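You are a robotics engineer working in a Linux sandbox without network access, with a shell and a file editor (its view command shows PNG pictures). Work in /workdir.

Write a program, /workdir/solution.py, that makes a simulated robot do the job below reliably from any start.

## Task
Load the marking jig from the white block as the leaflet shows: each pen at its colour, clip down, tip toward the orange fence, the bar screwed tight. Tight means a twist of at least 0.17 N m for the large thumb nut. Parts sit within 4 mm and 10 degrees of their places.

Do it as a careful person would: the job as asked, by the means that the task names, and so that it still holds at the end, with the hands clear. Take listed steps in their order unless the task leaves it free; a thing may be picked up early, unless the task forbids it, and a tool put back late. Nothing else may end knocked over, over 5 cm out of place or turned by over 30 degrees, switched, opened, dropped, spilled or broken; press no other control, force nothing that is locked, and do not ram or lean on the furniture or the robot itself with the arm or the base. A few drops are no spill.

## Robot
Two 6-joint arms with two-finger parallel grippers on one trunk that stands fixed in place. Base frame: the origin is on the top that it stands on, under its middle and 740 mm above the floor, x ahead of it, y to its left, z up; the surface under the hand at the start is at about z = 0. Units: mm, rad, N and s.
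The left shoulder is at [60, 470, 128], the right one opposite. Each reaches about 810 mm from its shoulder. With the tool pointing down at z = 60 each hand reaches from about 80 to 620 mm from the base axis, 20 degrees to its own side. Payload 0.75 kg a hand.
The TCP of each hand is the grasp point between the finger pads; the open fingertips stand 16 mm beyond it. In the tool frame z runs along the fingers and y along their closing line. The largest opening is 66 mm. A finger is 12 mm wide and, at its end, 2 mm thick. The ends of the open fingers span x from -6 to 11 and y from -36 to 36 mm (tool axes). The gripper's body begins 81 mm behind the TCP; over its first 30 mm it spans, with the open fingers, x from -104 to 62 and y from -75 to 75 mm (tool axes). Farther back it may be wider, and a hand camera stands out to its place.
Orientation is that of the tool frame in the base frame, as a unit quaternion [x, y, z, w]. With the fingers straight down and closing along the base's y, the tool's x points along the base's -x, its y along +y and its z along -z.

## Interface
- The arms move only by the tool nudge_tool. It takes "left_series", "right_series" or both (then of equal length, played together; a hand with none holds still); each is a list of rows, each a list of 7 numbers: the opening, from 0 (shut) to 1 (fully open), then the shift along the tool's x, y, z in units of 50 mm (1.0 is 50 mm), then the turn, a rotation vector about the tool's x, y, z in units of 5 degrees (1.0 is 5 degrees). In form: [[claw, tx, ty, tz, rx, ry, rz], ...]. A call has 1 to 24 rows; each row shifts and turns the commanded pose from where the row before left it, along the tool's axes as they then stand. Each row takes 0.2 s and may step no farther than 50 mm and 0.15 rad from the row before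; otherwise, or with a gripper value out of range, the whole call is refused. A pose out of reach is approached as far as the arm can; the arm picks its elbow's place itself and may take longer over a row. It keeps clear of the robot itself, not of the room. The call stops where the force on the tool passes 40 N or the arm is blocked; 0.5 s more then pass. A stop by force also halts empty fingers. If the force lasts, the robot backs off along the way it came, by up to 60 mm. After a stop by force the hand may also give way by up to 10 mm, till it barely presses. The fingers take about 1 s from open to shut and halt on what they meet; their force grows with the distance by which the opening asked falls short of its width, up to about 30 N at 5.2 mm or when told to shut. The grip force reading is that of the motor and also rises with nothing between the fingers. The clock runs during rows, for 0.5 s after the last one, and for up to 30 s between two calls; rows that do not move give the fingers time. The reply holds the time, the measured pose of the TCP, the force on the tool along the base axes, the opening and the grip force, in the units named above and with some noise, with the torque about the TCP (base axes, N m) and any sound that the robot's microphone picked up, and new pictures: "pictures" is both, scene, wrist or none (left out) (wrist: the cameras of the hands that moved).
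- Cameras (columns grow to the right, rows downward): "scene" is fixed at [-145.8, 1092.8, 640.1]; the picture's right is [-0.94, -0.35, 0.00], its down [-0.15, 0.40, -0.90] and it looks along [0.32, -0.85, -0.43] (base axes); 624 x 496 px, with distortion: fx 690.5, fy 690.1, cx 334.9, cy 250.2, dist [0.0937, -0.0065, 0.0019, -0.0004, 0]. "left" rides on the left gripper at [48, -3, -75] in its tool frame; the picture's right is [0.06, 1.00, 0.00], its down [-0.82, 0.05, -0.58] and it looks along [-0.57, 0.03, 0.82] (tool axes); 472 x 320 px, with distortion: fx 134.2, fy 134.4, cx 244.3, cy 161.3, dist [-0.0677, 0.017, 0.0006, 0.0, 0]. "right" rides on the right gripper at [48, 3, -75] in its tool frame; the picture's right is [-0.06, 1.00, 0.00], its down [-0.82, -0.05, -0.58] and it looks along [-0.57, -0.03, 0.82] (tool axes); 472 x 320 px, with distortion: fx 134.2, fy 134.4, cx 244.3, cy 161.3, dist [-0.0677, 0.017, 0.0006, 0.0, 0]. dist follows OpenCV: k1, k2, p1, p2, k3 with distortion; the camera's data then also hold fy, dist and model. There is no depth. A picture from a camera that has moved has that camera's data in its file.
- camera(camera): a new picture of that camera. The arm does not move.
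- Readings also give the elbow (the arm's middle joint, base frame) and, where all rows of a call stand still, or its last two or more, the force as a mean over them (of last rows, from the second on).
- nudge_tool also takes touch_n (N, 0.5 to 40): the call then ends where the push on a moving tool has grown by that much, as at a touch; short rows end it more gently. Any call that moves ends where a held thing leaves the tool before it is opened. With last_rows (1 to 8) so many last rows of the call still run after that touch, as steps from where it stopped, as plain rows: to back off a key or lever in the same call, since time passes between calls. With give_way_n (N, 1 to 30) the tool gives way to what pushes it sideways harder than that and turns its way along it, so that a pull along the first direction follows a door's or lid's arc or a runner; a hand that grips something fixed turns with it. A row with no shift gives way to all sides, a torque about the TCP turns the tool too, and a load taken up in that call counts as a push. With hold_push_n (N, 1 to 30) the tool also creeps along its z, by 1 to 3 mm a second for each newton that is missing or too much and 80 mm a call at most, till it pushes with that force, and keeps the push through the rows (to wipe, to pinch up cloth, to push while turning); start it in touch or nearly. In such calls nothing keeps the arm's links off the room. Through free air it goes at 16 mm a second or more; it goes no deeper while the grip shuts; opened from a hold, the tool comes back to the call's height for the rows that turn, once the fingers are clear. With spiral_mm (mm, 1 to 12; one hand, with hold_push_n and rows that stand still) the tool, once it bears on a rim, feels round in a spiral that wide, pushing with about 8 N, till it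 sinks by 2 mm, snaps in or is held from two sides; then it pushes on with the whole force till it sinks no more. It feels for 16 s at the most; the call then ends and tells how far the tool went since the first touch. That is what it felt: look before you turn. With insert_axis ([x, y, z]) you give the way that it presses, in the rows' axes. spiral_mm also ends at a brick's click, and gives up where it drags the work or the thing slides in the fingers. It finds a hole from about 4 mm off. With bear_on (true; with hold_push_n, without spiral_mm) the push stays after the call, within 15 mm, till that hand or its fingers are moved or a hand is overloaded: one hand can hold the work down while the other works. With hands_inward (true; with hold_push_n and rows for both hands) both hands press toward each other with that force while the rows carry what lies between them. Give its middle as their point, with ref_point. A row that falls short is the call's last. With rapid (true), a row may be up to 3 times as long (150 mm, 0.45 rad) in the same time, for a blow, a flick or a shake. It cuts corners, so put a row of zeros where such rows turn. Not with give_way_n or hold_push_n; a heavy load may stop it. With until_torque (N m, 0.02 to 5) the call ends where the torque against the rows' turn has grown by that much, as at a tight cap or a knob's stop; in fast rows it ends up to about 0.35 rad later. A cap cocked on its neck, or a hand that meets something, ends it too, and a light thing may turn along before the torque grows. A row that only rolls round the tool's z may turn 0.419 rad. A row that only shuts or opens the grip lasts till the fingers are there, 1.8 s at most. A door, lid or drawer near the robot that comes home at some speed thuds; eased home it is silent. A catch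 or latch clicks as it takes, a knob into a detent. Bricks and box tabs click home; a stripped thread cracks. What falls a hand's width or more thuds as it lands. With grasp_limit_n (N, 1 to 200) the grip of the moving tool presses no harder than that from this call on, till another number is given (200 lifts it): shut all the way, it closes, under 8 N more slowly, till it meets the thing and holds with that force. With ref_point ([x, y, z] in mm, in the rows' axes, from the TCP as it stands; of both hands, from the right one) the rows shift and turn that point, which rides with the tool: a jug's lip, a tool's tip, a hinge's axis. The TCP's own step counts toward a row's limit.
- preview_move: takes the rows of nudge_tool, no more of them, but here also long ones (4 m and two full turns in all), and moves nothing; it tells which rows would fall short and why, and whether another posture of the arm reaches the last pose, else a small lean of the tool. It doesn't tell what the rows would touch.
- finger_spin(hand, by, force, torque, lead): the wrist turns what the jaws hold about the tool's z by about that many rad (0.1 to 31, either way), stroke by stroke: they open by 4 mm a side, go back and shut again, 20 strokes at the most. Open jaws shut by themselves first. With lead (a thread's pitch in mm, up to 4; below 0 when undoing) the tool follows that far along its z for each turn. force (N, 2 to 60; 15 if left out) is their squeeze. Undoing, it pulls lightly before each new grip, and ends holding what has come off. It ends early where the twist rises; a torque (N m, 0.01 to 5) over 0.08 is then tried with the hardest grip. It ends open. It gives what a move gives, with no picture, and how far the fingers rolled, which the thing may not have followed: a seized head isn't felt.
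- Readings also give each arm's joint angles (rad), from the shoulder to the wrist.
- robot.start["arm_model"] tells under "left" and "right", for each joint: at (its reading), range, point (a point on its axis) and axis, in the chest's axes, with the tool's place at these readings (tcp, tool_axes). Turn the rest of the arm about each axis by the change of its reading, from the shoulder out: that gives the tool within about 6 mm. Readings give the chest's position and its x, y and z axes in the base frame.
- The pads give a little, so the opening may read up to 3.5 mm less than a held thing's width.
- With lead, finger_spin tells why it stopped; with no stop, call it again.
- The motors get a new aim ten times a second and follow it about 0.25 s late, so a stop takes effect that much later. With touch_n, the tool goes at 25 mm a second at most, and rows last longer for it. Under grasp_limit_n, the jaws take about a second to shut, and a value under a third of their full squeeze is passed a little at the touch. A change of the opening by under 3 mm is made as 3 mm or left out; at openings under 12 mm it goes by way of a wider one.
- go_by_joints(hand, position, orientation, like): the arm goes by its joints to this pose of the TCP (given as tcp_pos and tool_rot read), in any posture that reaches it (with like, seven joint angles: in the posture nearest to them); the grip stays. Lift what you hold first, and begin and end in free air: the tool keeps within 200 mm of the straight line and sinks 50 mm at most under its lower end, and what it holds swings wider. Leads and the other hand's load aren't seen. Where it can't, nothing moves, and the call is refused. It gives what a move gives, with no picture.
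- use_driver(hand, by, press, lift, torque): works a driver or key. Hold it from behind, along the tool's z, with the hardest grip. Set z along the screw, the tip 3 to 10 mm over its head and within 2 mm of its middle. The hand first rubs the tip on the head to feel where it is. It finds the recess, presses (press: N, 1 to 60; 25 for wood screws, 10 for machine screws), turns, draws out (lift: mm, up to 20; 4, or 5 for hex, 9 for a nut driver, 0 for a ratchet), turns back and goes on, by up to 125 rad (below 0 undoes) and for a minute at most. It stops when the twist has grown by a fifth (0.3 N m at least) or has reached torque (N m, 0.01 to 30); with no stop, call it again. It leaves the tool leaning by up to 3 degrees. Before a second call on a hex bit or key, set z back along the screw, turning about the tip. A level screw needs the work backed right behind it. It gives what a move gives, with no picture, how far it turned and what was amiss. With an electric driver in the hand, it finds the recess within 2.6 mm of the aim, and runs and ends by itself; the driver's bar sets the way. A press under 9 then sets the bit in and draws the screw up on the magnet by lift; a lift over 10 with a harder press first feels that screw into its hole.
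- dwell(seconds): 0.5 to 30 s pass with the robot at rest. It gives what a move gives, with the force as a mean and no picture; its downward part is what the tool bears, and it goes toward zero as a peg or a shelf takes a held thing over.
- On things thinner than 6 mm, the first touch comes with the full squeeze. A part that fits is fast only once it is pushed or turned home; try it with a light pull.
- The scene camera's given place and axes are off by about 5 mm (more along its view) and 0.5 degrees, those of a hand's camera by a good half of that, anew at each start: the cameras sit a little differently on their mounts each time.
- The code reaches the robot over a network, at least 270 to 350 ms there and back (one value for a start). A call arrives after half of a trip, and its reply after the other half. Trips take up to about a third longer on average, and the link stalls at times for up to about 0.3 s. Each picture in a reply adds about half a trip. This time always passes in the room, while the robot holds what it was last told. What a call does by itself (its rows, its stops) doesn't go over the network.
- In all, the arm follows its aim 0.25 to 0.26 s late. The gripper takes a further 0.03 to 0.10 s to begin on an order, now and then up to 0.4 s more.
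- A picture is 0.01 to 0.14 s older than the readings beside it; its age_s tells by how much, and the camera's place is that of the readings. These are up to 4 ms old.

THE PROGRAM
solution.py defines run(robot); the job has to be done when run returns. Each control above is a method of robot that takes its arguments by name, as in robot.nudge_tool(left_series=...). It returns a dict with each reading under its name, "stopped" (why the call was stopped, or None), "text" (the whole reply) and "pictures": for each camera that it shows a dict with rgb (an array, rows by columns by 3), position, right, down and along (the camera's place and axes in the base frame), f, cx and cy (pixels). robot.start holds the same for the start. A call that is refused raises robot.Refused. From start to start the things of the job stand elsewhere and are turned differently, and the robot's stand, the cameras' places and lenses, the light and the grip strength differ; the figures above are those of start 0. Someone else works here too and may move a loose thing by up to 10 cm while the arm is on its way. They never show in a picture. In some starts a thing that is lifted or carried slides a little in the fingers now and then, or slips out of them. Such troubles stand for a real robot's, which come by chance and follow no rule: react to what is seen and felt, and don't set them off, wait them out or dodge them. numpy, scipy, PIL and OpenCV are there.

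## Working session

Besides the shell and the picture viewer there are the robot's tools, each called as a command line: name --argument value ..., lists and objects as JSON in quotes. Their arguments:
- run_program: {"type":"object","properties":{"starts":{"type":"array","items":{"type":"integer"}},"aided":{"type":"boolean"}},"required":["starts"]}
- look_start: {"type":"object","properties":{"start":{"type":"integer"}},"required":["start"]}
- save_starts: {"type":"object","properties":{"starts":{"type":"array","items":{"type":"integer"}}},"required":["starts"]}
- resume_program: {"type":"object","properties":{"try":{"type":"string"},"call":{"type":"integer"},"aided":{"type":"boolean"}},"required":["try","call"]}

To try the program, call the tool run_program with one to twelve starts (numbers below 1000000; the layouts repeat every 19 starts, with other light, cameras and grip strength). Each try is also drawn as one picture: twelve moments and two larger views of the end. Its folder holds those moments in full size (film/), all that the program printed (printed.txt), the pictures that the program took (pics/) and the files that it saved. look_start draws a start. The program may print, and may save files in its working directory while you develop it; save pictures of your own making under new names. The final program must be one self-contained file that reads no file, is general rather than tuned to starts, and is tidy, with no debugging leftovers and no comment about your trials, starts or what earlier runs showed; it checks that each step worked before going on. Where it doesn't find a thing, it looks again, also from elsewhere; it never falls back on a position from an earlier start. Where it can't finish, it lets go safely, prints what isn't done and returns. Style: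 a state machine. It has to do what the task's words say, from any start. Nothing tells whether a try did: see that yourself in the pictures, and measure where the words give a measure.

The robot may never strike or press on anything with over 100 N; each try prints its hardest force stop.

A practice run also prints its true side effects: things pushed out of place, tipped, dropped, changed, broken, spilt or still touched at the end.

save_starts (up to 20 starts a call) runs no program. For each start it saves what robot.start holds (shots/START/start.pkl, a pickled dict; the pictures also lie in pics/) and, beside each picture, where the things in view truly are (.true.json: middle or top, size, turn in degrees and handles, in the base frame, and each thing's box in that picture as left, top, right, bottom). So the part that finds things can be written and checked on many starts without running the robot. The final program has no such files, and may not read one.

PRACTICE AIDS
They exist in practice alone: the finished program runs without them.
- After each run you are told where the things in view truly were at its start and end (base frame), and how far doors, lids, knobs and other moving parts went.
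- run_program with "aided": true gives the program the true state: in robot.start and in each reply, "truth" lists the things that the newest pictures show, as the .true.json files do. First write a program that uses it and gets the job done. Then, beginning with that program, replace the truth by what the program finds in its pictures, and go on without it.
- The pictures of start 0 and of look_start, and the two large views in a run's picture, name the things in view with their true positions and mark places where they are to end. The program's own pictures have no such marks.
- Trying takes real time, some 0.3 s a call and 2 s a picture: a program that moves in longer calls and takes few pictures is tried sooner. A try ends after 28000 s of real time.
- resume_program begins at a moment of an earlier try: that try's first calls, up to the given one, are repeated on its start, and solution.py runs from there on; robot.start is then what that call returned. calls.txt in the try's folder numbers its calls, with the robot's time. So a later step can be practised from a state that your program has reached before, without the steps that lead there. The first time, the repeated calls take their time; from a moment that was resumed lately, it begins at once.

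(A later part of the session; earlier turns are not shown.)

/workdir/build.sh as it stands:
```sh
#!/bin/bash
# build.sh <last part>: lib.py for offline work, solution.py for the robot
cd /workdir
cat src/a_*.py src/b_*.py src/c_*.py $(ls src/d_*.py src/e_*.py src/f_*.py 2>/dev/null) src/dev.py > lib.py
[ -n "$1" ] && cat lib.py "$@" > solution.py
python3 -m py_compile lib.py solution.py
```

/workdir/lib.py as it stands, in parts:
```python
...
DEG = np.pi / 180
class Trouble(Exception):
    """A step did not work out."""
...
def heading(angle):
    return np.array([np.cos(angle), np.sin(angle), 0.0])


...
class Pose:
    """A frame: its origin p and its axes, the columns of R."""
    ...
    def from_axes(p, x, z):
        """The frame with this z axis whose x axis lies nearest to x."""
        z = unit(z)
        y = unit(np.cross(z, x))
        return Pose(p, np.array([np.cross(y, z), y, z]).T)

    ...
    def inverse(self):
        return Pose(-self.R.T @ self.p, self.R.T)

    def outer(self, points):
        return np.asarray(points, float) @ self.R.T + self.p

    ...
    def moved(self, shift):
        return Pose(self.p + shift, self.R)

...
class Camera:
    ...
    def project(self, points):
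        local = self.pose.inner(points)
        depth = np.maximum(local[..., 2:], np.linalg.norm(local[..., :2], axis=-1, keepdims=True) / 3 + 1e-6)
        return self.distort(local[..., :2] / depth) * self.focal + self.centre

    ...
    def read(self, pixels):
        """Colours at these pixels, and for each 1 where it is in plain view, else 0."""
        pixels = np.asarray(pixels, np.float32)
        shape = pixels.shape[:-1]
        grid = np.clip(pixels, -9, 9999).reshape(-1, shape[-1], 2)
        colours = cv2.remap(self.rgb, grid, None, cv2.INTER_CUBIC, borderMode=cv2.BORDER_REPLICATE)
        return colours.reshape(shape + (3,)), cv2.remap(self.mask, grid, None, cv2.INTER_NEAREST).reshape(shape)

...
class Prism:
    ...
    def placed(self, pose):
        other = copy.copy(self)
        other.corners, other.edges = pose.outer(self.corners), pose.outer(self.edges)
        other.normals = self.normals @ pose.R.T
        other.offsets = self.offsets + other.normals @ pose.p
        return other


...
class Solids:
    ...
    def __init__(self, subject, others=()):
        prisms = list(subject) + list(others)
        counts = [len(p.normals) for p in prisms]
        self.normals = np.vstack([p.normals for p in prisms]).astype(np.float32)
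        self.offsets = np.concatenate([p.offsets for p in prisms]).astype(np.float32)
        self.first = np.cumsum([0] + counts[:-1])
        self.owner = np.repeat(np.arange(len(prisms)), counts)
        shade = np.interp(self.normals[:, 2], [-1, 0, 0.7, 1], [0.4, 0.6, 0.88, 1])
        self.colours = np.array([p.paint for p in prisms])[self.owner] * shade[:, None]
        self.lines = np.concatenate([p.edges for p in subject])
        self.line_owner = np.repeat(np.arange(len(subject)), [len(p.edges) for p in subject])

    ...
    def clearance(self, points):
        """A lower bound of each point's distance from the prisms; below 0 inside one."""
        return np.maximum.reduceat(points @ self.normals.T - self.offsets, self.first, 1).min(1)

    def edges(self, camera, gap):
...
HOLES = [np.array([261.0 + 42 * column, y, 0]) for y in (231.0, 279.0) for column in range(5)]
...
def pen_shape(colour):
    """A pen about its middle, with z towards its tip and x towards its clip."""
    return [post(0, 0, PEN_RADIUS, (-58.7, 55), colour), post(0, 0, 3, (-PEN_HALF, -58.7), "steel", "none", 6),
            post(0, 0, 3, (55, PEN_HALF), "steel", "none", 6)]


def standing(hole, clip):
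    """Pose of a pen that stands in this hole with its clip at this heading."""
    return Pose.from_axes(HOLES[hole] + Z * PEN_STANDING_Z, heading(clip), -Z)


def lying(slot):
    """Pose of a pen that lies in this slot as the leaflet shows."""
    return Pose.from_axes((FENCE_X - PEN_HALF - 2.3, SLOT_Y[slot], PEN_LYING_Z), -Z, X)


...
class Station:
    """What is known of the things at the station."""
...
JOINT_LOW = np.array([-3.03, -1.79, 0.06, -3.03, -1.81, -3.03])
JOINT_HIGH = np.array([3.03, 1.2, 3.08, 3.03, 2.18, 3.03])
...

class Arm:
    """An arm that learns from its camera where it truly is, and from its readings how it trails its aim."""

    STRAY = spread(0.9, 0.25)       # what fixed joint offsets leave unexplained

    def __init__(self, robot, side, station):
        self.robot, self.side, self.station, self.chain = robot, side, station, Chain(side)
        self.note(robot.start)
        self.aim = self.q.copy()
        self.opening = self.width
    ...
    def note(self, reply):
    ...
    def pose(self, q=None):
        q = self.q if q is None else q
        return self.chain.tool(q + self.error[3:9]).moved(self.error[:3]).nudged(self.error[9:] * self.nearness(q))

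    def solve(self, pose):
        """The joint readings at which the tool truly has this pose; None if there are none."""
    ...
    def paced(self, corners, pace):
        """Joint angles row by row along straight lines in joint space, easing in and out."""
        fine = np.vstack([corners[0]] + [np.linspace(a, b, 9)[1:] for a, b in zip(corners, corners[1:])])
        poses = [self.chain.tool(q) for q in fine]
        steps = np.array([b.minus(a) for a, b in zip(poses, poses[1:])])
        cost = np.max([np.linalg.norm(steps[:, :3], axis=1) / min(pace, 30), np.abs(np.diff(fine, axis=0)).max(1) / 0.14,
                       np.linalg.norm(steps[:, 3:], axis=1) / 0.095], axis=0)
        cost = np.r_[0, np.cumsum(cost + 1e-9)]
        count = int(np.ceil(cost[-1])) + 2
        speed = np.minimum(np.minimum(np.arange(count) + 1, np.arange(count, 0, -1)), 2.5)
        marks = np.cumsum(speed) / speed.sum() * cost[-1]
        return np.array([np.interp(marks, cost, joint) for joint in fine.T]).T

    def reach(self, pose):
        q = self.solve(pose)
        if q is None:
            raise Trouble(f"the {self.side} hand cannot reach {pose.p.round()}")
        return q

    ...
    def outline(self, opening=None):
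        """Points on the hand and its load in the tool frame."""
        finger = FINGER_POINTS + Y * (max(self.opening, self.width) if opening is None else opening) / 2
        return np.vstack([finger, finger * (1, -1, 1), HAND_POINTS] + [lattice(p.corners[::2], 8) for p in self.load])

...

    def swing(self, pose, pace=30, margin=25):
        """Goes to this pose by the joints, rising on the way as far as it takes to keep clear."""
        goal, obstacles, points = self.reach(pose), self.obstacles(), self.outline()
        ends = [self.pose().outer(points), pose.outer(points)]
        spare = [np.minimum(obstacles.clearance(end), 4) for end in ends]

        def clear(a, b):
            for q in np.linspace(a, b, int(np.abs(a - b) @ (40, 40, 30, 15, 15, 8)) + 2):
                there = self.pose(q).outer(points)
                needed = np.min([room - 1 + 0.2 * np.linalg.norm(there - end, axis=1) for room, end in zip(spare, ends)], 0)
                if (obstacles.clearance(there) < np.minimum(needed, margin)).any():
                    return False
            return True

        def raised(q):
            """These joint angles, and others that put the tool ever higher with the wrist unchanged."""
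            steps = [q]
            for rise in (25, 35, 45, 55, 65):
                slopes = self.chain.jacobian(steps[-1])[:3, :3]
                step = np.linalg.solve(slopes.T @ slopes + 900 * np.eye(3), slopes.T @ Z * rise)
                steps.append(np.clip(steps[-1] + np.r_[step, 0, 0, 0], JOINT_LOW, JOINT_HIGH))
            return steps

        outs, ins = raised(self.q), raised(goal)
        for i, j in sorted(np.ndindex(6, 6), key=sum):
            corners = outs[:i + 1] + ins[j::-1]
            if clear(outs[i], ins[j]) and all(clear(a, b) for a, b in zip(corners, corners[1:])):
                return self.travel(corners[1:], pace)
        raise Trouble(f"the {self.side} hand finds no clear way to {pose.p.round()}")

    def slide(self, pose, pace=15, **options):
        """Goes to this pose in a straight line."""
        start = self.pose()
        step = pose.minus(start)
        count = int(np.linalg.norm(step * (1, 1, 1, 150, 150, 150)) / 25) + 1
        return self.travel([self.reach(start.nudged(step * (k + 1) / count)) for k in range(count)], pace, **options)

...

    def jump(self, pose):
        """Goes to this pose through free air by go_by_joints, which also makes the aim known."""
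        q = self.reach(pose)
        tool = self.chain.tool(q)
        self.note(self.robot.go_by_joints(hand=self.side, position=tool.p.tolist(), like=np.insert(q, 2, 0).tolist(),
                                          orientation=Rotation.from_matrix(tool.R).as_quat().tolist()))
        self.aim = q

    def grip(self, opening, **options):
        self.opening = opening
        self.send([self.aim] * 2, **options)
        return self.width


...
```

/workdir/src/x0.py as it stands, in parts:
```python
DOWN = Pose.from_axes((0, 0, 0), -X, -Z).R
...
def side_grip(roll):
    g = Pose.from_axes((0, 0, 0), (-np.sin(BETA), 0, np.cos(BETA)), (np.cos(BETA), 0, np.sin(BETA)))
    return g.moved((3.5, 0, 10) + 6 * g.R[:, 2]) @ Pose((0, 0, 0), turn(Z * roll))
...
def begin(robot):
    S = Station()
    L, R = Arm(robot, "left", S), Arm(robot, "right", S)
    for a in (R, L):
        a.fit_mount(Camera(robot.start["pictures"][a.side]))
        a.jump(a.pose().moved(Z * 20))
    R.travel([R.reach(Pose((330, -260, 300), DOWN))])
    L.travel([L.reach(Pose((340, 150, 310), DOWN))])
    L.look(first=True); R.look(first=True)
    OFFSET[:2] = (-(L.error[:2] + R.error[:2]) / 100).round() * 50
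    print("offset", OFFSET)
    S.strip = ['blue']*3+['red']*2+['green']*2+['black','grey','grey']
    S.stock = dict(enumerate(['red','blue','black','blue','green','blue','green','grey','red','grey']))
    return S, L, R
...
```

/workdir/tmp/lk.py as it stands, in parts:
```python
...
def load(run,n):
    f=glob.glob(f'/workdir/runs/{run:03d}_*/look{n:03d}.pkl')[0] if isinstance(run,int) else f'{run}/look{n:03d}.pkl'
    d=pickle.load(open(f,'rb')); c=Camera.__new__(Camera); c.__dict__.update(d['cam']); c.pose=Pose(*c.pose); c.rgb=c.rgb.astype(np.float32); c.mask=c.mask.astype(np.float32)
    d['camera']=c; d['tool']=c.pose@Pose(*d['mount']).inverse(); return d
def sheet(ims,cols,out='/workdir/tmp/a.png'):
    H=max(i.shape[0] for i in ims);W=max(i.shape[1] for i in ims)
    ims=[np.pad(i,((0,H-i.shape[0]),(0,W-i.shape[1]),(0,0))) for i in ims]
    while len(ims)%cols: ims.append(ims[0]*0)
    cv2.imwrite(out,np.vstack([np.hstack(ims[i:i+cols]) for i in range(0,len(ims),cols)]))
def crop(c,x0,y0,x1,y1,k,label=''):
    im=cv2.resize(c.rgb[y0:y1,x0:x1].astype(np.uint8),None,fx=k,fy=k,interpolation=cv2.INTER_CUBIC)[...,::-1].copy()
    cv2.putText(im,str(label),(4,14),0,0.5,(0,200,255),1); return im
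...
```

run_program --starts '[3]' --aided true

```text
start 3: the program ran to its end; ended at 62 s after 55 calls; force stops 0; side effects: none; picture: runs/011_start3/film.png
truly, at the start (base frame, mm): thick pen middle [301.0, 231.0, 76.0], turned 8.0 degrees; thick pen middle [259.0, 280.0, 76.0], turned -14.0 degrees; thick pen middle [385.0, 230.0, 76.0], turned 20.0 degrees; thick pen middle [385.0, 279.0, 76.0], turned 0.0 degrees; thick pen middle [259.0, 231.0, 76.0], turned -6.0 degrees; thick pen middle [301.0, 279.0, 76.0], turned 12.0 degrees; thick pen middle [427.0, 232.0, 76.0], turned -18.0 degrees; thick pen middle [343.0, 231.0, 76.0], turned 5.0 degrees; thick pen middle [427.0, 278.0, 76.0], turned 16.0 degrees; thick pen middle [343.0, 279.0, 76.0], turned -9.0 degrees; clamp bar middle [460.0, 0.0, 22.0], turned -90.0 degrees; large thumb nut middle [310.0, -217.0, 16.0], turned -152.0 degrees; large thumb nut middle [111.0, -116.0, 8.0], turned 168.0 degrees; pen grip middle [405.0, -445.0, 33.0], turned -70.0 degrees; ink refill middle [404.0, -386.0, 52.0], turned -90.0 degrees; pen grip middle [355.0, -445.0, 33.0], turned -90.0 degrees
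truly, at the end (base frame, mm): thick pen middle [301.0, 231.0, 76.0], turned 8.0 degrees; thick pen middle [259.0, 280.0, 76.0], turned -14.0 degrees; thick pen middle [385.0, 230.0, 76.0], turned 20.0 degrees; thick pen middle [385.0, 279.0, 76.0], turned 0.0 degrees; thick pen middle [259.0, 231.0, 76.0], turned -6.0 degrees; thick pen middle [301.0, 279.0, 76.0], turned 12.0 degrees; thick pen middle [427.0, 232.0, 76.0], turned -18.0 degrees; thick pen middle [343.0, 231.0, 76.0], turned 5.0 degrees; thick pen middle [427.0, 278.0, 76.0], turned 16.0 degrees; thick pen middle [343.0, 279.0, 76.0], turned -9.0 degrees; clamp bar middle [460.0, 0.0, 22.0], turned -90.0 degrees; large thumb nut middle [310.0, -217.0, 16.0], turned -152.0 degrees; large thumb nut middle [111.0, -116.0, 8.0], turned 168.0 degrees; pen grip middle [405.0, -445.0, 33.0], turned -70.0 degrees; ink refill middle [404.0, -386.0, 52.0], turned -90.0 degrees; pen grip middle [355.0, -445.0, 33.0], turned -90.0 degrees
45] [-4.6, 3.9, -4.3] [-0.14, -0.12, 0.02]
j2 39.3 [ 3. 14. 11. -3.  2.  2.] [-1.41  0.19 -9.22] [-0.16 -0.26  0.06] [-3.8, 3.4, -2.9] [0.01, 0.04, -0.02]
j2 40.3 [ 3. 14. 11. -3.  2.  2.] [-1.66  0.31 -9.03] [-0.43 -0.11  0.26] [-5.9, 5.5, -4.1] [-0.14, -0.09, -0.02]
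j3 41.5 [-0. 14.  8. -2.  0. -1.] [ 0.25  0.53 -8.43] [ 0.03  0.11 -0.03] [-0.3, -0.6, 1.4] [0.2, 0.1, 0.04]
j3 42.5 [-0. 14.  8. -4.  0. -1.] [ 0.95  0.95 -8.44] [ 0.44  0.27 -0.03] [1.6, -1.4, 2.0] [0.18, 0.1, -0.02]
j3 43.6 [-0. 14.  8. -3.  0. -1.] [ 0.36  0.37 -8.35] [-0.01 -0.18  0.06] [-1.7, 3.1, -2.1] [-0.11, -0.13, 0.01]
j3 44.7 [-0. 14.  8. -7.  0. -1.] [ 0.96  0.89 -8.26] [-0.01 -0.18  0.16] [-2.0, 2.6, -1.3] [-0.07, -0.13, 0.01]
j3 45.8 [-0. 14.  8. -4.  0. -1.] [ 0.76  0.61 -8.18] [ 0.25 -0.07  0.23] [-1.4, 2.8, -2.9] [-0.08, -0.14, 0.0]
j3 46.9 [-0. 14.  6.  0.  0. -1.] [ 0.16 -0.01 -8.06] [ 0.02  0.1  -0.26] [-2.2, 3.3, -2.0] [-0.15, -0.14, 0.01]
j3 48.0 [-0. 14.  6.  4.  2. -1.] [-0.44 -0.33 -7.85] [ 0.28 -0.01 -0.06] [-5.2, 5.0, -3.3] [-0.1, -0.18, 0.02]
j3 49.1 [-0. 14.  6.  1.  2. -1.] [ 0.15  0.25 -7.64] [0.42 0.18 0.16] [0.0, -0.3, 1.0] [0.09, 0.13, 0.0]
j3 50.2 [-0. 14.  6.  5. -3. -1.] [ 0.25 -1.07 -8.13] [ 0.47  0.14 -0.34] [4.2, -5.0, 3.0] [0.12, 0.16, 0.01]
j3 51.3 [-0. 14.  6.  2. -3. -1.] [ 0.54 -0.59 -8.03] [ 0.31  0.23 -0.23] [-2.3, 2.4, -3.0] [-0.19, -0.07, -0.03]
j4 52.4 [-0. 14.  6.  2. -7. -1.] [ 1.16 -1.1  -8.01] [ 0.41  0.33 -0.23] [0.0, 0.1, -0.5] [-0.12, -0.05, 0.0]
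j4 53.4 [-0. 14.  6.  0. -3. -1.] [ 0.59 -0.6  -8.1 ] [ 0.05 -0.04 -0.33] [-2.2, 2.5, -2.4] [-0.15, -0.14, -0.02]
j4 54.5 [-0. 14.  6.  0. -7. -1.] [ 1.11 -1.21 -8.09] [ 0.05 -0.04 -0.33] [-0.7, 0.6, -0.1] [-0.14, -0.1, -0.02]
j4 55.6 [-0. 14.  6.  0. -2. -1.] [ 0.83 -0.41 -7.89] [ 0.43 -0.   -0.15] [-2.1, 2.5, -1.9] [-0.17, -0.14, 0.0]
j4 56.7 [-0. 14.  6.  0. -6. -1.] [ 1.25 -0.92 -7.79] [ 0.33  0.1  -0.05] [-0.9, 0.3, -0.2] [-0.15, -0.12, -0.02]
j4 57.8 [-0. 14.  6.  0. -2. -1.] [ 0.73 -0.31 -7.79] [ 0.33  0.1  -0.05] [-0.3, -0.1, 0.1] [-0.1, -0.07, 0.02]
j4 58.9 [-0. 14.  6.  0.  0. -1.] [ 0.51 -0.01 -7.89] [ 0.37  0.1  -0.14] [2.6, -3.7, 2.8] [0.16, 0.14, 0.05]
j4 60.0 [-0. 14.  6.  0.  4. -1.] [-0.01  0.5  -7.9 ] [ 0.37  0.   -0.14] [-1.9, 1.5, -0.7] [0.08, 0.06, -0.02]
j4 61.2 [-0. 14.  4.  0.  7. -1.] [-0.44  1.   -7.81] [ 0.1   0.32 -0.63] [-2.5, 2.7, -1.9] [0.16, 0.18, -0.03]
j4 62.2 [-0. 16.  4.  0. 11. -1.] [-0.76  1.31 -7.73] [0.18 0.17 0.33] [-5.0, 5.3, -3.4] [-0.01, 0.06, 0.02]
```

```bash
cd /workdir && cat runs/011_start3/printed.txt
```

```text
dwell 5.5 [-2.  7. 10. -3.  7. -3.] [-0.76  2.81 -6.13] [-0.17 -0.16 -0.14] [-4.6, 5.6, -3.4] [0.16, 0.1, -0.03]
dwell 6.9 [-2.  7. 10. -3.  7. -3.] [-0.66  2.41 -5.83] [-0.07 -0.56  0.16] [-4.1, 5.5, -2.7] [0.15, 0.12, -0.03]
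taken
zero 8.5 [-0.  7.  8. -3.  7. -3.] [-0.56  2.01 -5.73] [ 0.45 -0.13 -0.34] [-4.7, 4.3, -1.8] [0.1, 0.09, -0.02]
zero 9.6 [-0.  9.  8. -3.  5. -1.] [-0.26  1.91 -5.63] [0.35 0.23 0.62] [-3.0, 4.5, -1.8] [0.12, 0.11, -0.01]
zero 10.7 [-0.  9.  6. -3.  5. -1.] [-0.16  1.81 -5.63] [0.22 0.39 0.02] [-3.8, 4.4, -1.8] [0.09, 0.08, 0.01]
zero 11.8 [-0.  9.  6. -3.  5. -1.] [-0.06  1.61 -5.53] [0.32 0.19 0.12] [-2.4, 3.2, -1.2] [0.09, 0.04, 0.0]
zero 12.8 [-0.  9.  6. -3.  5. -1.] [-0.06  1.51 -5.53] [0.32 0.09 0.12] [-3.3, 4.4, -0.5] [0.09, 0.05, -0.01]
zero 14.0 [-0.  9.  4. -3.  5. -1.] [ 0.04  1.31 -5.43] [ 0.19  0.16 -0.38] [-3.5, 3.8, -1.6] [0.07, 0.07, -0.02]
zero 15.1 [-0.  9.  4. -3.  5. -1.] [ 0.04  1.21 -5.43] [ 0.19  0.06 -0.38] [-2.1, 3.2, -0.7] [0.09, 0.05, 0.03]
zero 16.2 [-0. 11.  4. -3.  5. -1.] [ 0.14  1.11 -5.43] [0.16 0.11 0.48] [-3.4, 2.6, 0.1] [0.1, 0.02, -0.04]
zero 17.3 [-0. 11.  4. -3.  5. -1.] [ 0.14  1.01 -5.53] [0.16 0.01 0.38] [-2.0, 3.2, -1.0] [0.09, 0.05, 0.02]
zero 18.4 [-0. 11.  4. -3.  5. -1.] [ 0.14  0.91 -5.53] [ 0.16 -0.09  0.38] [-2.2, 1.4, -1.1] [0.06, 0.06, -0.01]
j0 19.7 [-3. 11.  4. -3.  5.  0.] [ 0.95  1.43 -5.53] [-0.01 -0.41  0.38] [-0.7, 2.2, -1.4] [0.06, 0.03, -0.05]
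j0 20.8 [-3. 11.  4. -3.  4.  0.] [ 0.87  1.45 -5.93] [-0.23 -0.23 -0.02] [-2.1, 2.4, -0.1] [0.03, 0.07, 0.02]
j0 21.9 [-2. 11.  3. -3.  4.  0.] [ 0.59  1.06 -5.83] [-0.31 -0.2  -0.22] [-2.1, 2.5, -1.8] [-0.01, 0.02, -0.02]
j0 22.9 [-2. 11.  3. -3.  4. -1.] [ 1.21  1.57 -5.73] [ 0.31  0.31 -0.12] [-1.6, 2.7, -0.7] [0.02, 0.05, 0.02]
j0 24.0 [-1. 11.  3. -3.  4. -1.] [ 0.74  1.07 -5.63] [ 0.17  0.09 -0.02] [-2.3, 3.1, -0.6] [0.03, 0.05, 0.0]
j0 25.1 [ 3. 11.  3. -3.  4.  0.] [-0.59 -0.13 -5.63] [ 0.17 -0.01 -0.02] [-2.6, 1.7, -1.1] [0.01, 0.0, 0.0]
j0 26.2 [ 5. 13.  3. -3.  4. -1.] [-1.41 -0.94 -5.63] [-0.12 -0.11  0.84] [-1.3, 2.0, -1.4] [-0.01, 0.04, 0.02]
j0 27.2 [ 6. 13.  3. -3.  4. -1.] [-1.53 -1.25 -5.73] [ 0.09 -0.14  0.74] [1.3, -0.7, 2.2] [0.1, 0.06, 0.02]
j0 28.3 [ 6. 13.  3. -3.  4. -1.] [-1.05 -0.87 -5.83] [0.57 0.25 0.64] [0.5, -1.1, 1.2] [0.07, 0.09, -0.02]
j0 29.4 [ 5. 13.  3. -3.  4. -1.] [-1.16 -1.09 -5.93] [ 0.12 -0.25  0.54] [-1.3, 2.1, 0.0] [0.07, 0.05, -0.01]
j2 30.5 [ 5. 13. -1. -3.  2. -1.] [-0.51 -1.71 -4.82] [ 0.06 -0.04  0.44] [2.7, -3.3, 2.6] [0.17, 0.16, -0.01]
j2 31.6 [ 5. 13. -2. -3.  0.  2.] [-0.25 -2.34 -5.11] [-0.05 -0.24 -0.16] [-0.5, -0.1, 0.5] [-0.11, -0.07, 0.01]
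j2 32.7 [ 5. 13.  1. -3.  0.  2.] [-0.3  -1.77 -5.71] [ 0.26 -0.09  0.13] [3.8, -3.8, 3.2] [0.12, 0.1, 0.0]
j2 33.8 [ 5. 13. -1. -3.  0.  2.] [-0.24 -2.   -5.21] [ 0.09 -0.07  0.03] [-0.6, 0.8, -0.2] [-0.12, -0.08, 0.01]
j2 34.9 [ 5. 13. -3. -3.  0.  2.] [ 0.12 -2.34 -4.41] [ 0.23 -0.14  0.22] [2.4, -2.2, 3.3] [0.05, 0.09, 0.02]
j2 36.0 [ 5. 13.  1. -3.  0.  2.] [-0.14 -1.5  -5.91] [ 0.43  0.16 -0.08] [1.6, -1.9, 2.6] [-0.01, 0.02, 0.0]
j2 37.1 [ 5. 13.  5. -3.  2.  2.] [-0.8  -0.77 -7.21] [ 0.49  0.05 -0.18] [-3.3, 4.5, -2.1] [-0.04, 0.0, 0.01]
j2 38.2 [ 3. 14.  9. -3.  2.  2.] [-1.05 -0.24 -8.21] [-0.03 -0.43  0.45] [-4.6, 3.9, -4.3] [-0.14, -0.12, 0.02]
j2 39.3 [ 3. 14. 11. -3.  2.  2.] [-1.41  0.19 -9.22] [-0.16 -0.26  0.06] [-3.8, 3.4, -2.9] [0.01, 0.04, -0.02]
j2 40.3 [ 3. 14. 11. -3.  2.  2.] [-1.66  0.31 -9.03] [-0.43 -0.11  0.26] [-5.9, 5.5, -4.1] [-0.14, -0.09, -0.02]
j3 41.5 [-0. 14.  8. -2.  0. -1.] [ 0.25  0.53 -8.43] [ 0.03  0.11 -0.03] [-0.3, -0.6, 1.4] [0.2, 0.1, 0.04]
j3 42.5 [-0. 14.  8. -4.  0. -1.] [ 0.95  0.95 -8.44] [ 0.44  0.27 -0.03] [1.6, -1.4, 2.0] [0.18, 0.1, -0.02]
j3 43.6 [-0. 14.  8. -3.  0. -1.] [ 0.36  0.37 -8.35] [-0.01 -0.18  0.06] [-1.7, 3.1, -2.1] [-0.11, -0.13, 0.01]
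j3 44.7 [-0. 14.  8. -7.  0. -1.] [ 0.96  0.89 -8.26] [-0.01 -0.18  0.16] [-2.0, 2.6, -1.3] [-0.07, -0.13, 0.01]
j3 45.8 [-0. 14.  8. -4.  0. -1.] [ 0.76  0.61 -8.18] [ 0.25 -0.07  0.23] [-1.4, 2.8, -2.9] [-0.08, -0.14, 0.0]
j3 46.9 [-0. 14.  6.  0.  0. -1.] [ 0.16 -0.01 -8.06] [ 0.02  0.1  -0.26] [-2.2, 3.3, -2.0] [-0.15, -0.14, 0.01]
j3 48.0 [-0. 14.  6.  4.  2. -1.] [-0.44 -0.33 -7.85] [ 0.28 -0.01 -0.06] [-5.2, 5.0, -3.3] [-0.1, -0.18, 0.02]
j3 49.1 [-0. 14.  6.  1.  2. -1.] [ 0.15  0.25 -7.64] [0.42 0.18 0.16] [0.0, -0.3, 1.0] [0.09, 0.13, 0.0]
j3 50.2 [-0. 14.  6.  5. -3. -1.] [ 0.25 -1.07 -8.13] [ 0.47  0.14 -0.34] [4.2, -5.0, 3.0] [0.12, 0.16, 0.01]
j3 51.3 [-0. 14.  6.  2. -3. -1.] [ 0.54 -0.59 -8.03] [ 0.31  0.23 -0.23] [-2.3, 2.4, -3.0] [-0.19, -0.07, -0.03]
j4 52.4 [-0. 14.  6.  2. -7. -1.] [ 1.16 -1.1  -8.01] [ 0.41  0.33 -0.23] [0.0, 0.1, -0.5] [-0.12, -0.05, 0.0]
j4 53.4 [-0. 14.  6.  0. -3. -1.] [ 0.59 -0.6  -8.1 ] [ 0.05 -0.04 -0.33] [-2.2, 2.5, -2.4] [-0.15, -0.14, -0.02]
j4 54.5 [-0. 14.  6.  0. -7. -1.] [ 1.11 -1.21 -8.09] [ 0.05 -0.04 -0.33] [-0.7, 0.6, -0.1] [-0.14, -0.1, -0.02]
j4 55.6 [-0. 14.  6.  0. -2. -1.] [ 0.83 -0.41 -7.89] [ 0.43 -0.   -0.15] [-2.1, 2.5, -1.9] [-0.17, -0.14, 0.0]
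j4 56.7 [-0. 14.  6.  0. -6. -1.] [ 1.25 -0.92 -7.79] [ 0.33  0.1  -0.05] [-0.9, 0.3, -0.2] [-0.15, -0.12, -0.02]
j4 57.8 [-0. 14.  6.  0. -2. -1.] [ 0.73 -0.31 -7.79] [ 0.33  0.1  -0.05] [-0.3, -0.1, 0.1] [-0.1, -0.07, 0.02]
j4 58.9 [-0. 14.  6.  0.  0. -1.] [ 0.51 -0.01 -7.89] [ 0.37  0.1  -0.14] [2.6, -3.7, 2.8] [0.16, 0.14, 0.05]
j4 60.0 [-0. 14.  6.  0.  4. -1.] [-0.01  0.5  -7.9 ] [ 0.37  0.   -0.14] [-1.9, 1.5, -0.7] [0.08, 0.06, -0.02]
j4 61.2 [-0. 14.  4.  0.  7. -1.] [-0.44  1.   -7.81] [ 0.1   0.32 -0.63] [-2.5, 2.7, -1.9] [0.16, 0.18, -0.03]
j4 62.2 [-0. 16.  4.  0. 11. -1.] [-0.76  1.31 -7.73] [0.18 0.17 0.33] [-5.0, 5.3, -3.4] [-0.01, 0.06, 0.02]
```

```bash
cd /workdir && python3 - <<'E'
import sys; sys.path.insert(0,'/workdir/tmp')
from lk import *
sheet([crop(load('runs/008_start3',n)['camera'],130,0,360,320,1.7,n) for n in (39,40,41,42,43,44,45,46)],4)
E
```

```text
(no output)
```

View /workdir/tmp/a.png

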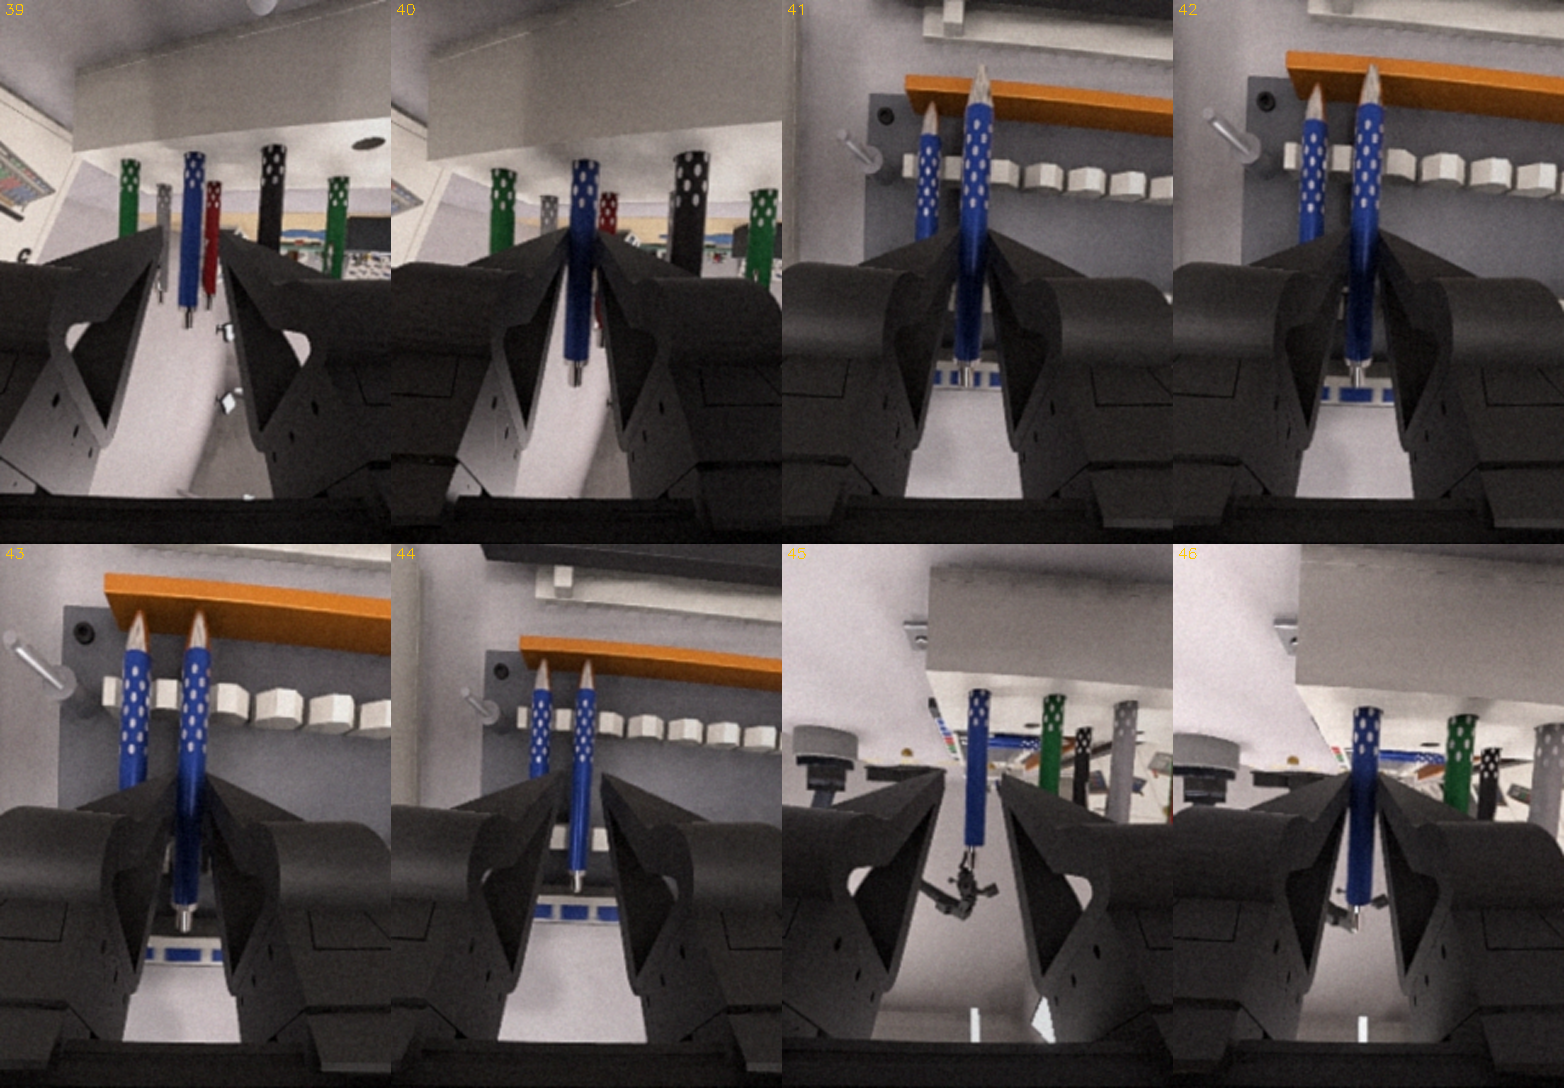

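```bash
cd /workdir && python3 - <<'E'
import sys; sys.path.insert(0,'/workdir/tmp')
from lk import *
ims=[]
for run in ('runs/008_start3','runs/008_start5'):
  for off in (3,4):
    for h in range(10):
        d=load(run,off+3*h); c=d['camera']; u,v=c.project(HOLES[h]+Z*120).round().astype(int)
        ims.append(crop(c,u-15,v-38,u+15,v+32,5,h))
sheet(ims,10)
E
```

```text
(no output)
```

View /workdir/tmp/a.png

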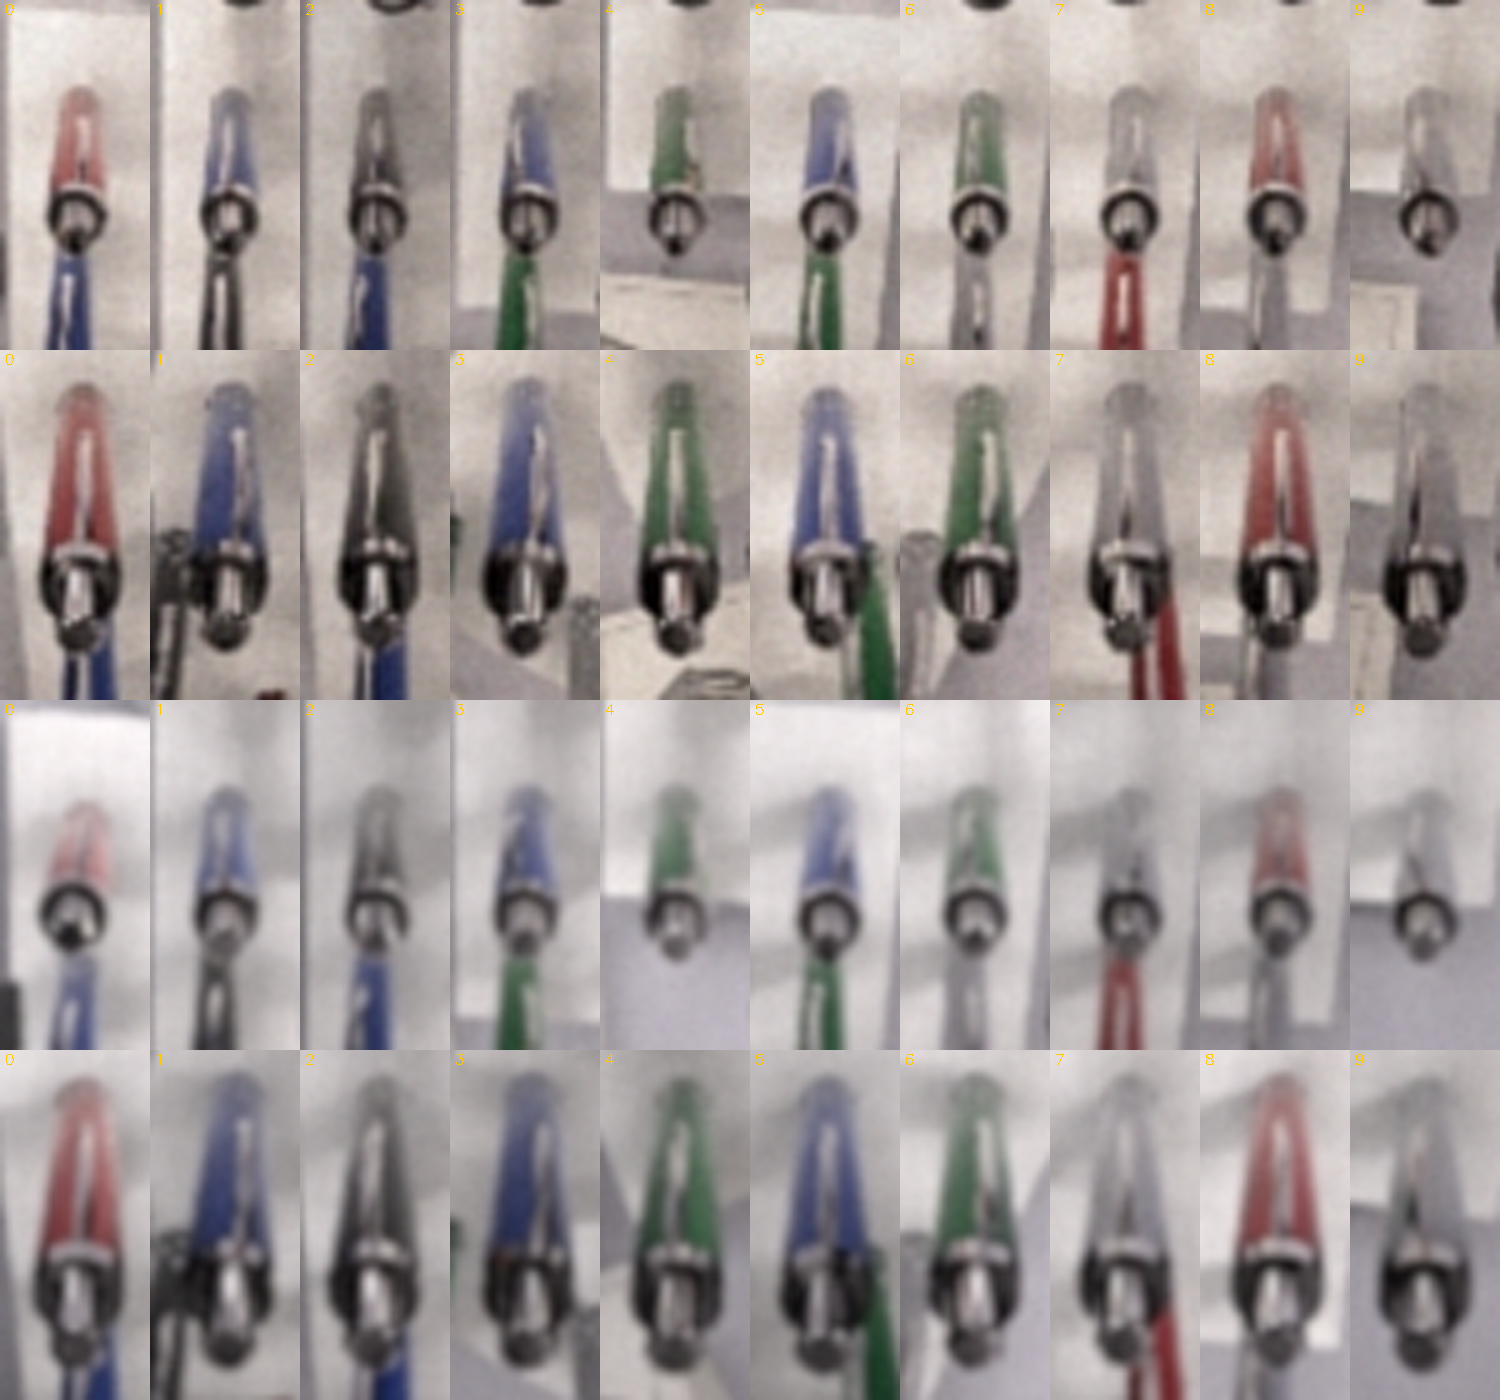

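```bash
cd /workdir && python3 - <<'E'
p='src/c_arm.py'; s=open(p).read()
a=s.index("    def swing(self"); b=s.index("    def slide(self")
s=s[:a]+'''    def swing(self, pose, pace=40):
        """Goes to this pose by the joints, on a way that keeps the hand and its load clear."""
        goal, obstacles, points = self.reach(pose), self.obstacles(), self.outline()
        ends = [self.pose().outer(points), pose.outer(points)]
        spare = [np.minimum(obstacles.clearance(end), 4) - 1 for end in ends]

        def clear(a, b):
            for q in np.linspace(a, b, int(joint_gap(a, b) / 14) + 2)[::-1]:
                there = self.pose(q).outer(points)
                needed = np.min([room + 0.15 * np.linalg.norm(there - end, axis=1) for room, end in zip(spare, ends)], 0)
                if (obstacles.clearance(there) < np.minimum(needed, 22)).any():
                    return False
            return True

        lifts = [[self.solve(end.moved(Z * rise)) for rise in (20, 45, 80, 120)] for end in (self.pose(), pose)]
        way = find_way(self.q, goal, clear, lifts)
        if way is None:
            raise Trouble(f"the {self.side} hand finds no clear way to {pose.p.round()}")
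        return self.travel(way[1:], pace)

'''+s[b:]
s=s.replace('''class Arm:
''','''def joint_gap(a, b):
    """Roughly how far the hand moves between two sets of joint angles."""
    return np.linalg.norm((a - b) * (450, 450, 400, 200, 220, 100))


def find_way(start, goal, clear, lifts):
    """Corners of a clear way in joint space: from either end grows a tree, first straight up, then at random."""
    chance = np.random.default_rng(0)
    low = np.maximum(np.minimum(start, goal) - (0.2, 0.6, 0.6, 0.3, 0.4, 0.1), JOINT_LOW)
    high = np.minimum(np.maximum(start, goal) + (0.2, 0.1, 0.1, 0.3, 0.4, 0.1), JOINT_HIGH)
    trees = [[start]], [[goal]]
    way = [start, goal] if clear(start, goal) else None
    for k in range(1200):
        if way:
            break
        own, other, seeds = trees[k % 2], trees[1 - k % 2], lifts[k % 2]
        wish = seeds[k // 2] if k // 2 < len(seeds) and seeds[k // 2] is not None else chance.uniform(low, high)
        branch = min(own, key=lambda path: joint_gap(path[-1], wish))
        node = branch[-1] + (wish - branch[-1]) * min(1, 150 / joint_gap(branch[-1], wish))
        if clear(branch[-1], node):
            own.append(branch + [node])
            back = min(other, key=lambda path: joint_gap(path[-1], node))
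            if clear(node, back[-1]):
                way = (own[-1] + back[::-1])[::1 - 2 * (k % 2)]
    for _ in range(2 if way and len(way) > 2 else 0):
        rest, way = [way[0]] + [q for a, b in zip(way, way[1:]) for q in ((a + b) / 2, b)], []
        while rest:
            far = next((k for k in range(len(rest) - 1, 0, -1) if clear(way[0], rest[k])), 0) if way else 0
            way, rest = [rest[far]] + way, rest[far + 1:]
    return way


class Arm:
''',1)
s=s.replace("np.linalg.norm(steps[:, :3], axis=1) / min(pace, 30), np.abs(np.diff(fine, axis=0)).max(1) / 0.14,","np.linalg.norm(steps[:, :3], axis=1) / pace, np.abs(np.diff(fine, axis=0)).max(1) / 0.15,").replace("axis=1) / 0.095], axis=0)","axis=1) / 0.125], axis=0)")
a=s.index("    def jump(self"); b=s.index("    def grip(self")
s=s[:a]+'''    def wake(self):
        """Rises a little by go_by_joints, which makes the aim known."""
        self.aim = self.q - (0, 0.04, 0, 0, 0, 0)
        tool = self.chain.tool(self.aim)
        self.note(self.robot.go_by_joints(hand=self.side, position=tool.p.tolist(), like=np.insert(self.aim, 2, 0).tolist(),
                                          orientation=Rotation.from_matrix(tool.R).as_quat().tolist()))

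'''+s[b:]
open(p,'w').write(s)
p='src/a_geometry.py'; s=open(p).read()
s=s.replace('''        """A lower bound of each point's distance from the prisms; below 0 inside one."""
        return np.maximum.reduceat(points @ self.normals.T - self.offsets, self.first, 1).min(1)
''','''        """A lower bound of each point's distance from the prisms, 30 at most; below 0 inside one."""
        near = ((points.min(0) < self.high + 30) & (points.max(0) > self.low - 30)).all(1)[self.owner]
        first = np.flatnonzero(np.diff(self.owner[near], prepend=-1))
        heights = self.normals[near] @ points.T.astype(np.float32) - self.offsets[near, None]
        return np.maximum.reduceat(heights, first).min(0, initial=30)
''')
s=s.replace('''        self.owner = np.repeat(np.arange(len(prisms)), counts)
''','''        self.owner = np.repeat(np.arange(len(prisms)), counts)
        self.low, self.high = (np.array([end(p.corners, 0) for p in prisms]) for end in (np.min, np.max))
''')
open(p,'w').write(s)
p='src/x0.py'; s=open(p).read()
s=s.replace("a.jump(a.pose().moved(Z * 20))","a.wake()")
open(p,'w').write(s)
E
./build.sh; cat > tmp/t6.py <<'E'
import sys; sys.path.insert(0,'/workdir/tmp')
from lk import *
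import lib
exec(open('src/x0.py').read().split('def truth')[0])
class R: pass
r=R(); r.start=pickle.load(open(f'shots/3/start.pkl','rb'))
def travel(self,corners,pace):
    path=self.paced([self.q]+list(corners),pace); self.q=corners[-1]
    print(len(corners),'rows',len(path),'top',max(self.pose(q).p[2] for q in path).round(),end=' ')
Arm.travel=travel
for off in ((0,0),(50,-50),(0,-100)):
  S=Station(); S.stock=dict(enumerate(['red','blue','black','blue','green','blue','green','grey','red','grey'])); S.strip=['blue']*10
  L=Arm(r,'left',S); L.error[:2]=off
  def go(p):
    t=time.time()
    try: L.swing(p)
    except Trouble as e: print(e); L.q=L.reach(p)
    print(f'{time.time()-t:.1f}s |',end=' ')
  for slot,hole in zip([0,1,2,3,4,5,6,9,8,7],[1,3,5,0,8,4,6,7,9,2]):
    way=(270 if hole>=5 else 70)*DEG; G=side_grip(10*DEG*(slot>7))
    L.opening=L.width=24
    go(Pose(HOLES[hole]+Z*178,DOWN)); L.q=L.reach(Pose.from_axes(HOLES[hole]+Z*178,heading(way),-Z))
    g=standing(hole,way)@G.inverse(); go(g.moved(-35*g.R[:,2]))
    L.q=L.reach(g.moved(Z*55)); L.opening=L.width=11; L.load=[p.placed(G) for p in pen_shape(S.stock.pop(hole))]
    p=(lying(slot)@G.inverse()); go(p.moved(Z*30)); L.load=[]; S.loaded.add(slot); L.q=L.reach(p.moved(Z*40)); print()
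E
python3 tmp/t6.py
```

```text
1 rows 7 top 293.0 0.0s | 3 rows 31 top 177.0 0.2s | 2 rows 44 top 393.0 0.3s | 
2 rows 28 top 178.0 0.1s | 3 rows 30 top 187.0 0.2s | 3 rows 41 top 265.0 0.3s | 
2 rows 28 top 178.0 0.1s | 3 rows 35 top 223.0 0.2s | 3 rows 22 top 253.0 0.3s | 
2 rows 28 top 178.0 0.1s | 3 rows 31 top 178.0 0.1s | 3 rows 36 top 144.0 0.1s | 
2 rows 28 top 178.0 0.1s | 3 rows 33 top 182.0 0.1s | 3 rows 23 top 264.0 0.4s | 
2 rows 28 top 178.0 0.1s | 3 rows 30 top 186.0 0.1s | 2 rows 36 top 155.0 0.1s | 
3 rows 28 top 182.0 0.1s | 2 rows 34 top 223.0 0.3s | 3 rows 21 top 299.0 0.7s | 
2 rows 28 top 196.0 0.2s | 3 rows 32 top 177.0 0.3s | 3 rows 22 top 225.0 0.4s | 
1 rows 27 top 178.0 0.0s | 3 rows 32 top 193.0 0.3s | 3 rows 23 top 224.0 0.3s | 
1 rows 27 top 178.0 0.0s | 3 rows 31 top 189.0 0.1s | 3 rows 37 top 162.0 0.2s | 
1 rows 6 top 291.0 0.0s | 3 rows 30 top 177.0 0.1s | 2 rows 36 top 282.0 0.1s | 
2 rows 28 top 178.0 0.1s | 3 rows 30 top 187.0 0.1s | 2 rows 36 top 290.0 0.2s | 
2 rows 28 top 178.0 0.1s | 3 rows 35 top 197.0 0.2s | 3 rows 21 top 229.0 0.4s | 
2 rows 28 top 178.0 0.2s | 3 rows 31 top 178.0 0.3s | 3 rows 36 top 144.0 0.3s | 
2 rows 28 top 178.0 0.1s | 3 rows 32 top 180.0 0.2s | 3 rows 21 top 200.0 0.3s | 
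2 rows 28 top 178.0 0.1s | 3 rows 30 top 185.0 0.1s | 2 rows 36 top 162.0 0.1s | 
3 rows 28 top 183.0 0.1s | 3 rows 35 top 223.0 0.1s | 3 rows 21 top 278.0 0.3s | 
2 rows 28 top 196.0 0.1s | 2 rows 34 top 223.0 0.1s | 3 rows 23 top 224.0 0.3s | 
1 rows 27 top 178.0 0.0s | 2 rows 31 top 177.0 0.1s | 3 rows 24 top 224.0 0.4s | 
1 rows 27 top 178.0 0.0s | 3 rows 30 top 177.0 0.1s | 3 rows 36 top 155.0 0.2s | 
1 rows 6 top 291.0 0.0s | 3 rows 30 top 187.0 0.1s | 2 rows 36 top 284.0 0.1s | 
2 rows 28 top 178.0 0.1s | 3 rows 31 top 185.0 0.1s | 2 rows 40 top 270.0 0.2s | 
2 rows 28 top 178.0 0.1s | 2 rows 33 top 181.0 0.2s | 3 rows 22 top 192.0 0.3s | 
1 rows 28 top 178.0 0.0s | 3 rows 30 top 177.0 0.1s | 3 rows 36 top 144.0 0.1s | 
2 rows 28 top 187.0 0.1s | 3 rows 31 top 181.0 0.2s | 3 rows 21 top 241.0 0.4s | 
2 rows 28 top 178.0 0.1s | 3 rows 30 top 184.0 0.1s | 2 rows 36 top 162.0 0.1s | 
2 rows 29 top 223.0 0.1s | 3 rows 33 top 223.0 0.1s | 3 rows 21 top 245.0 0.8s | 
2 rows 28 top 178.0 0.2s | 3 rows 32 top 223.0 0.3s | 3 rows 21 top 206.0 0.6s | 
1 rows 27 top 178.0 0.0s | 2 rows 30 top 177.0 0.3s | 3 rows 25 top 224.0 0.7s | 
1 rows 27 top 178.0 0.1s | 3 rows 30 top 186.0 0.3s | 3 rows 36 top 155.0 0.4s | 
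```

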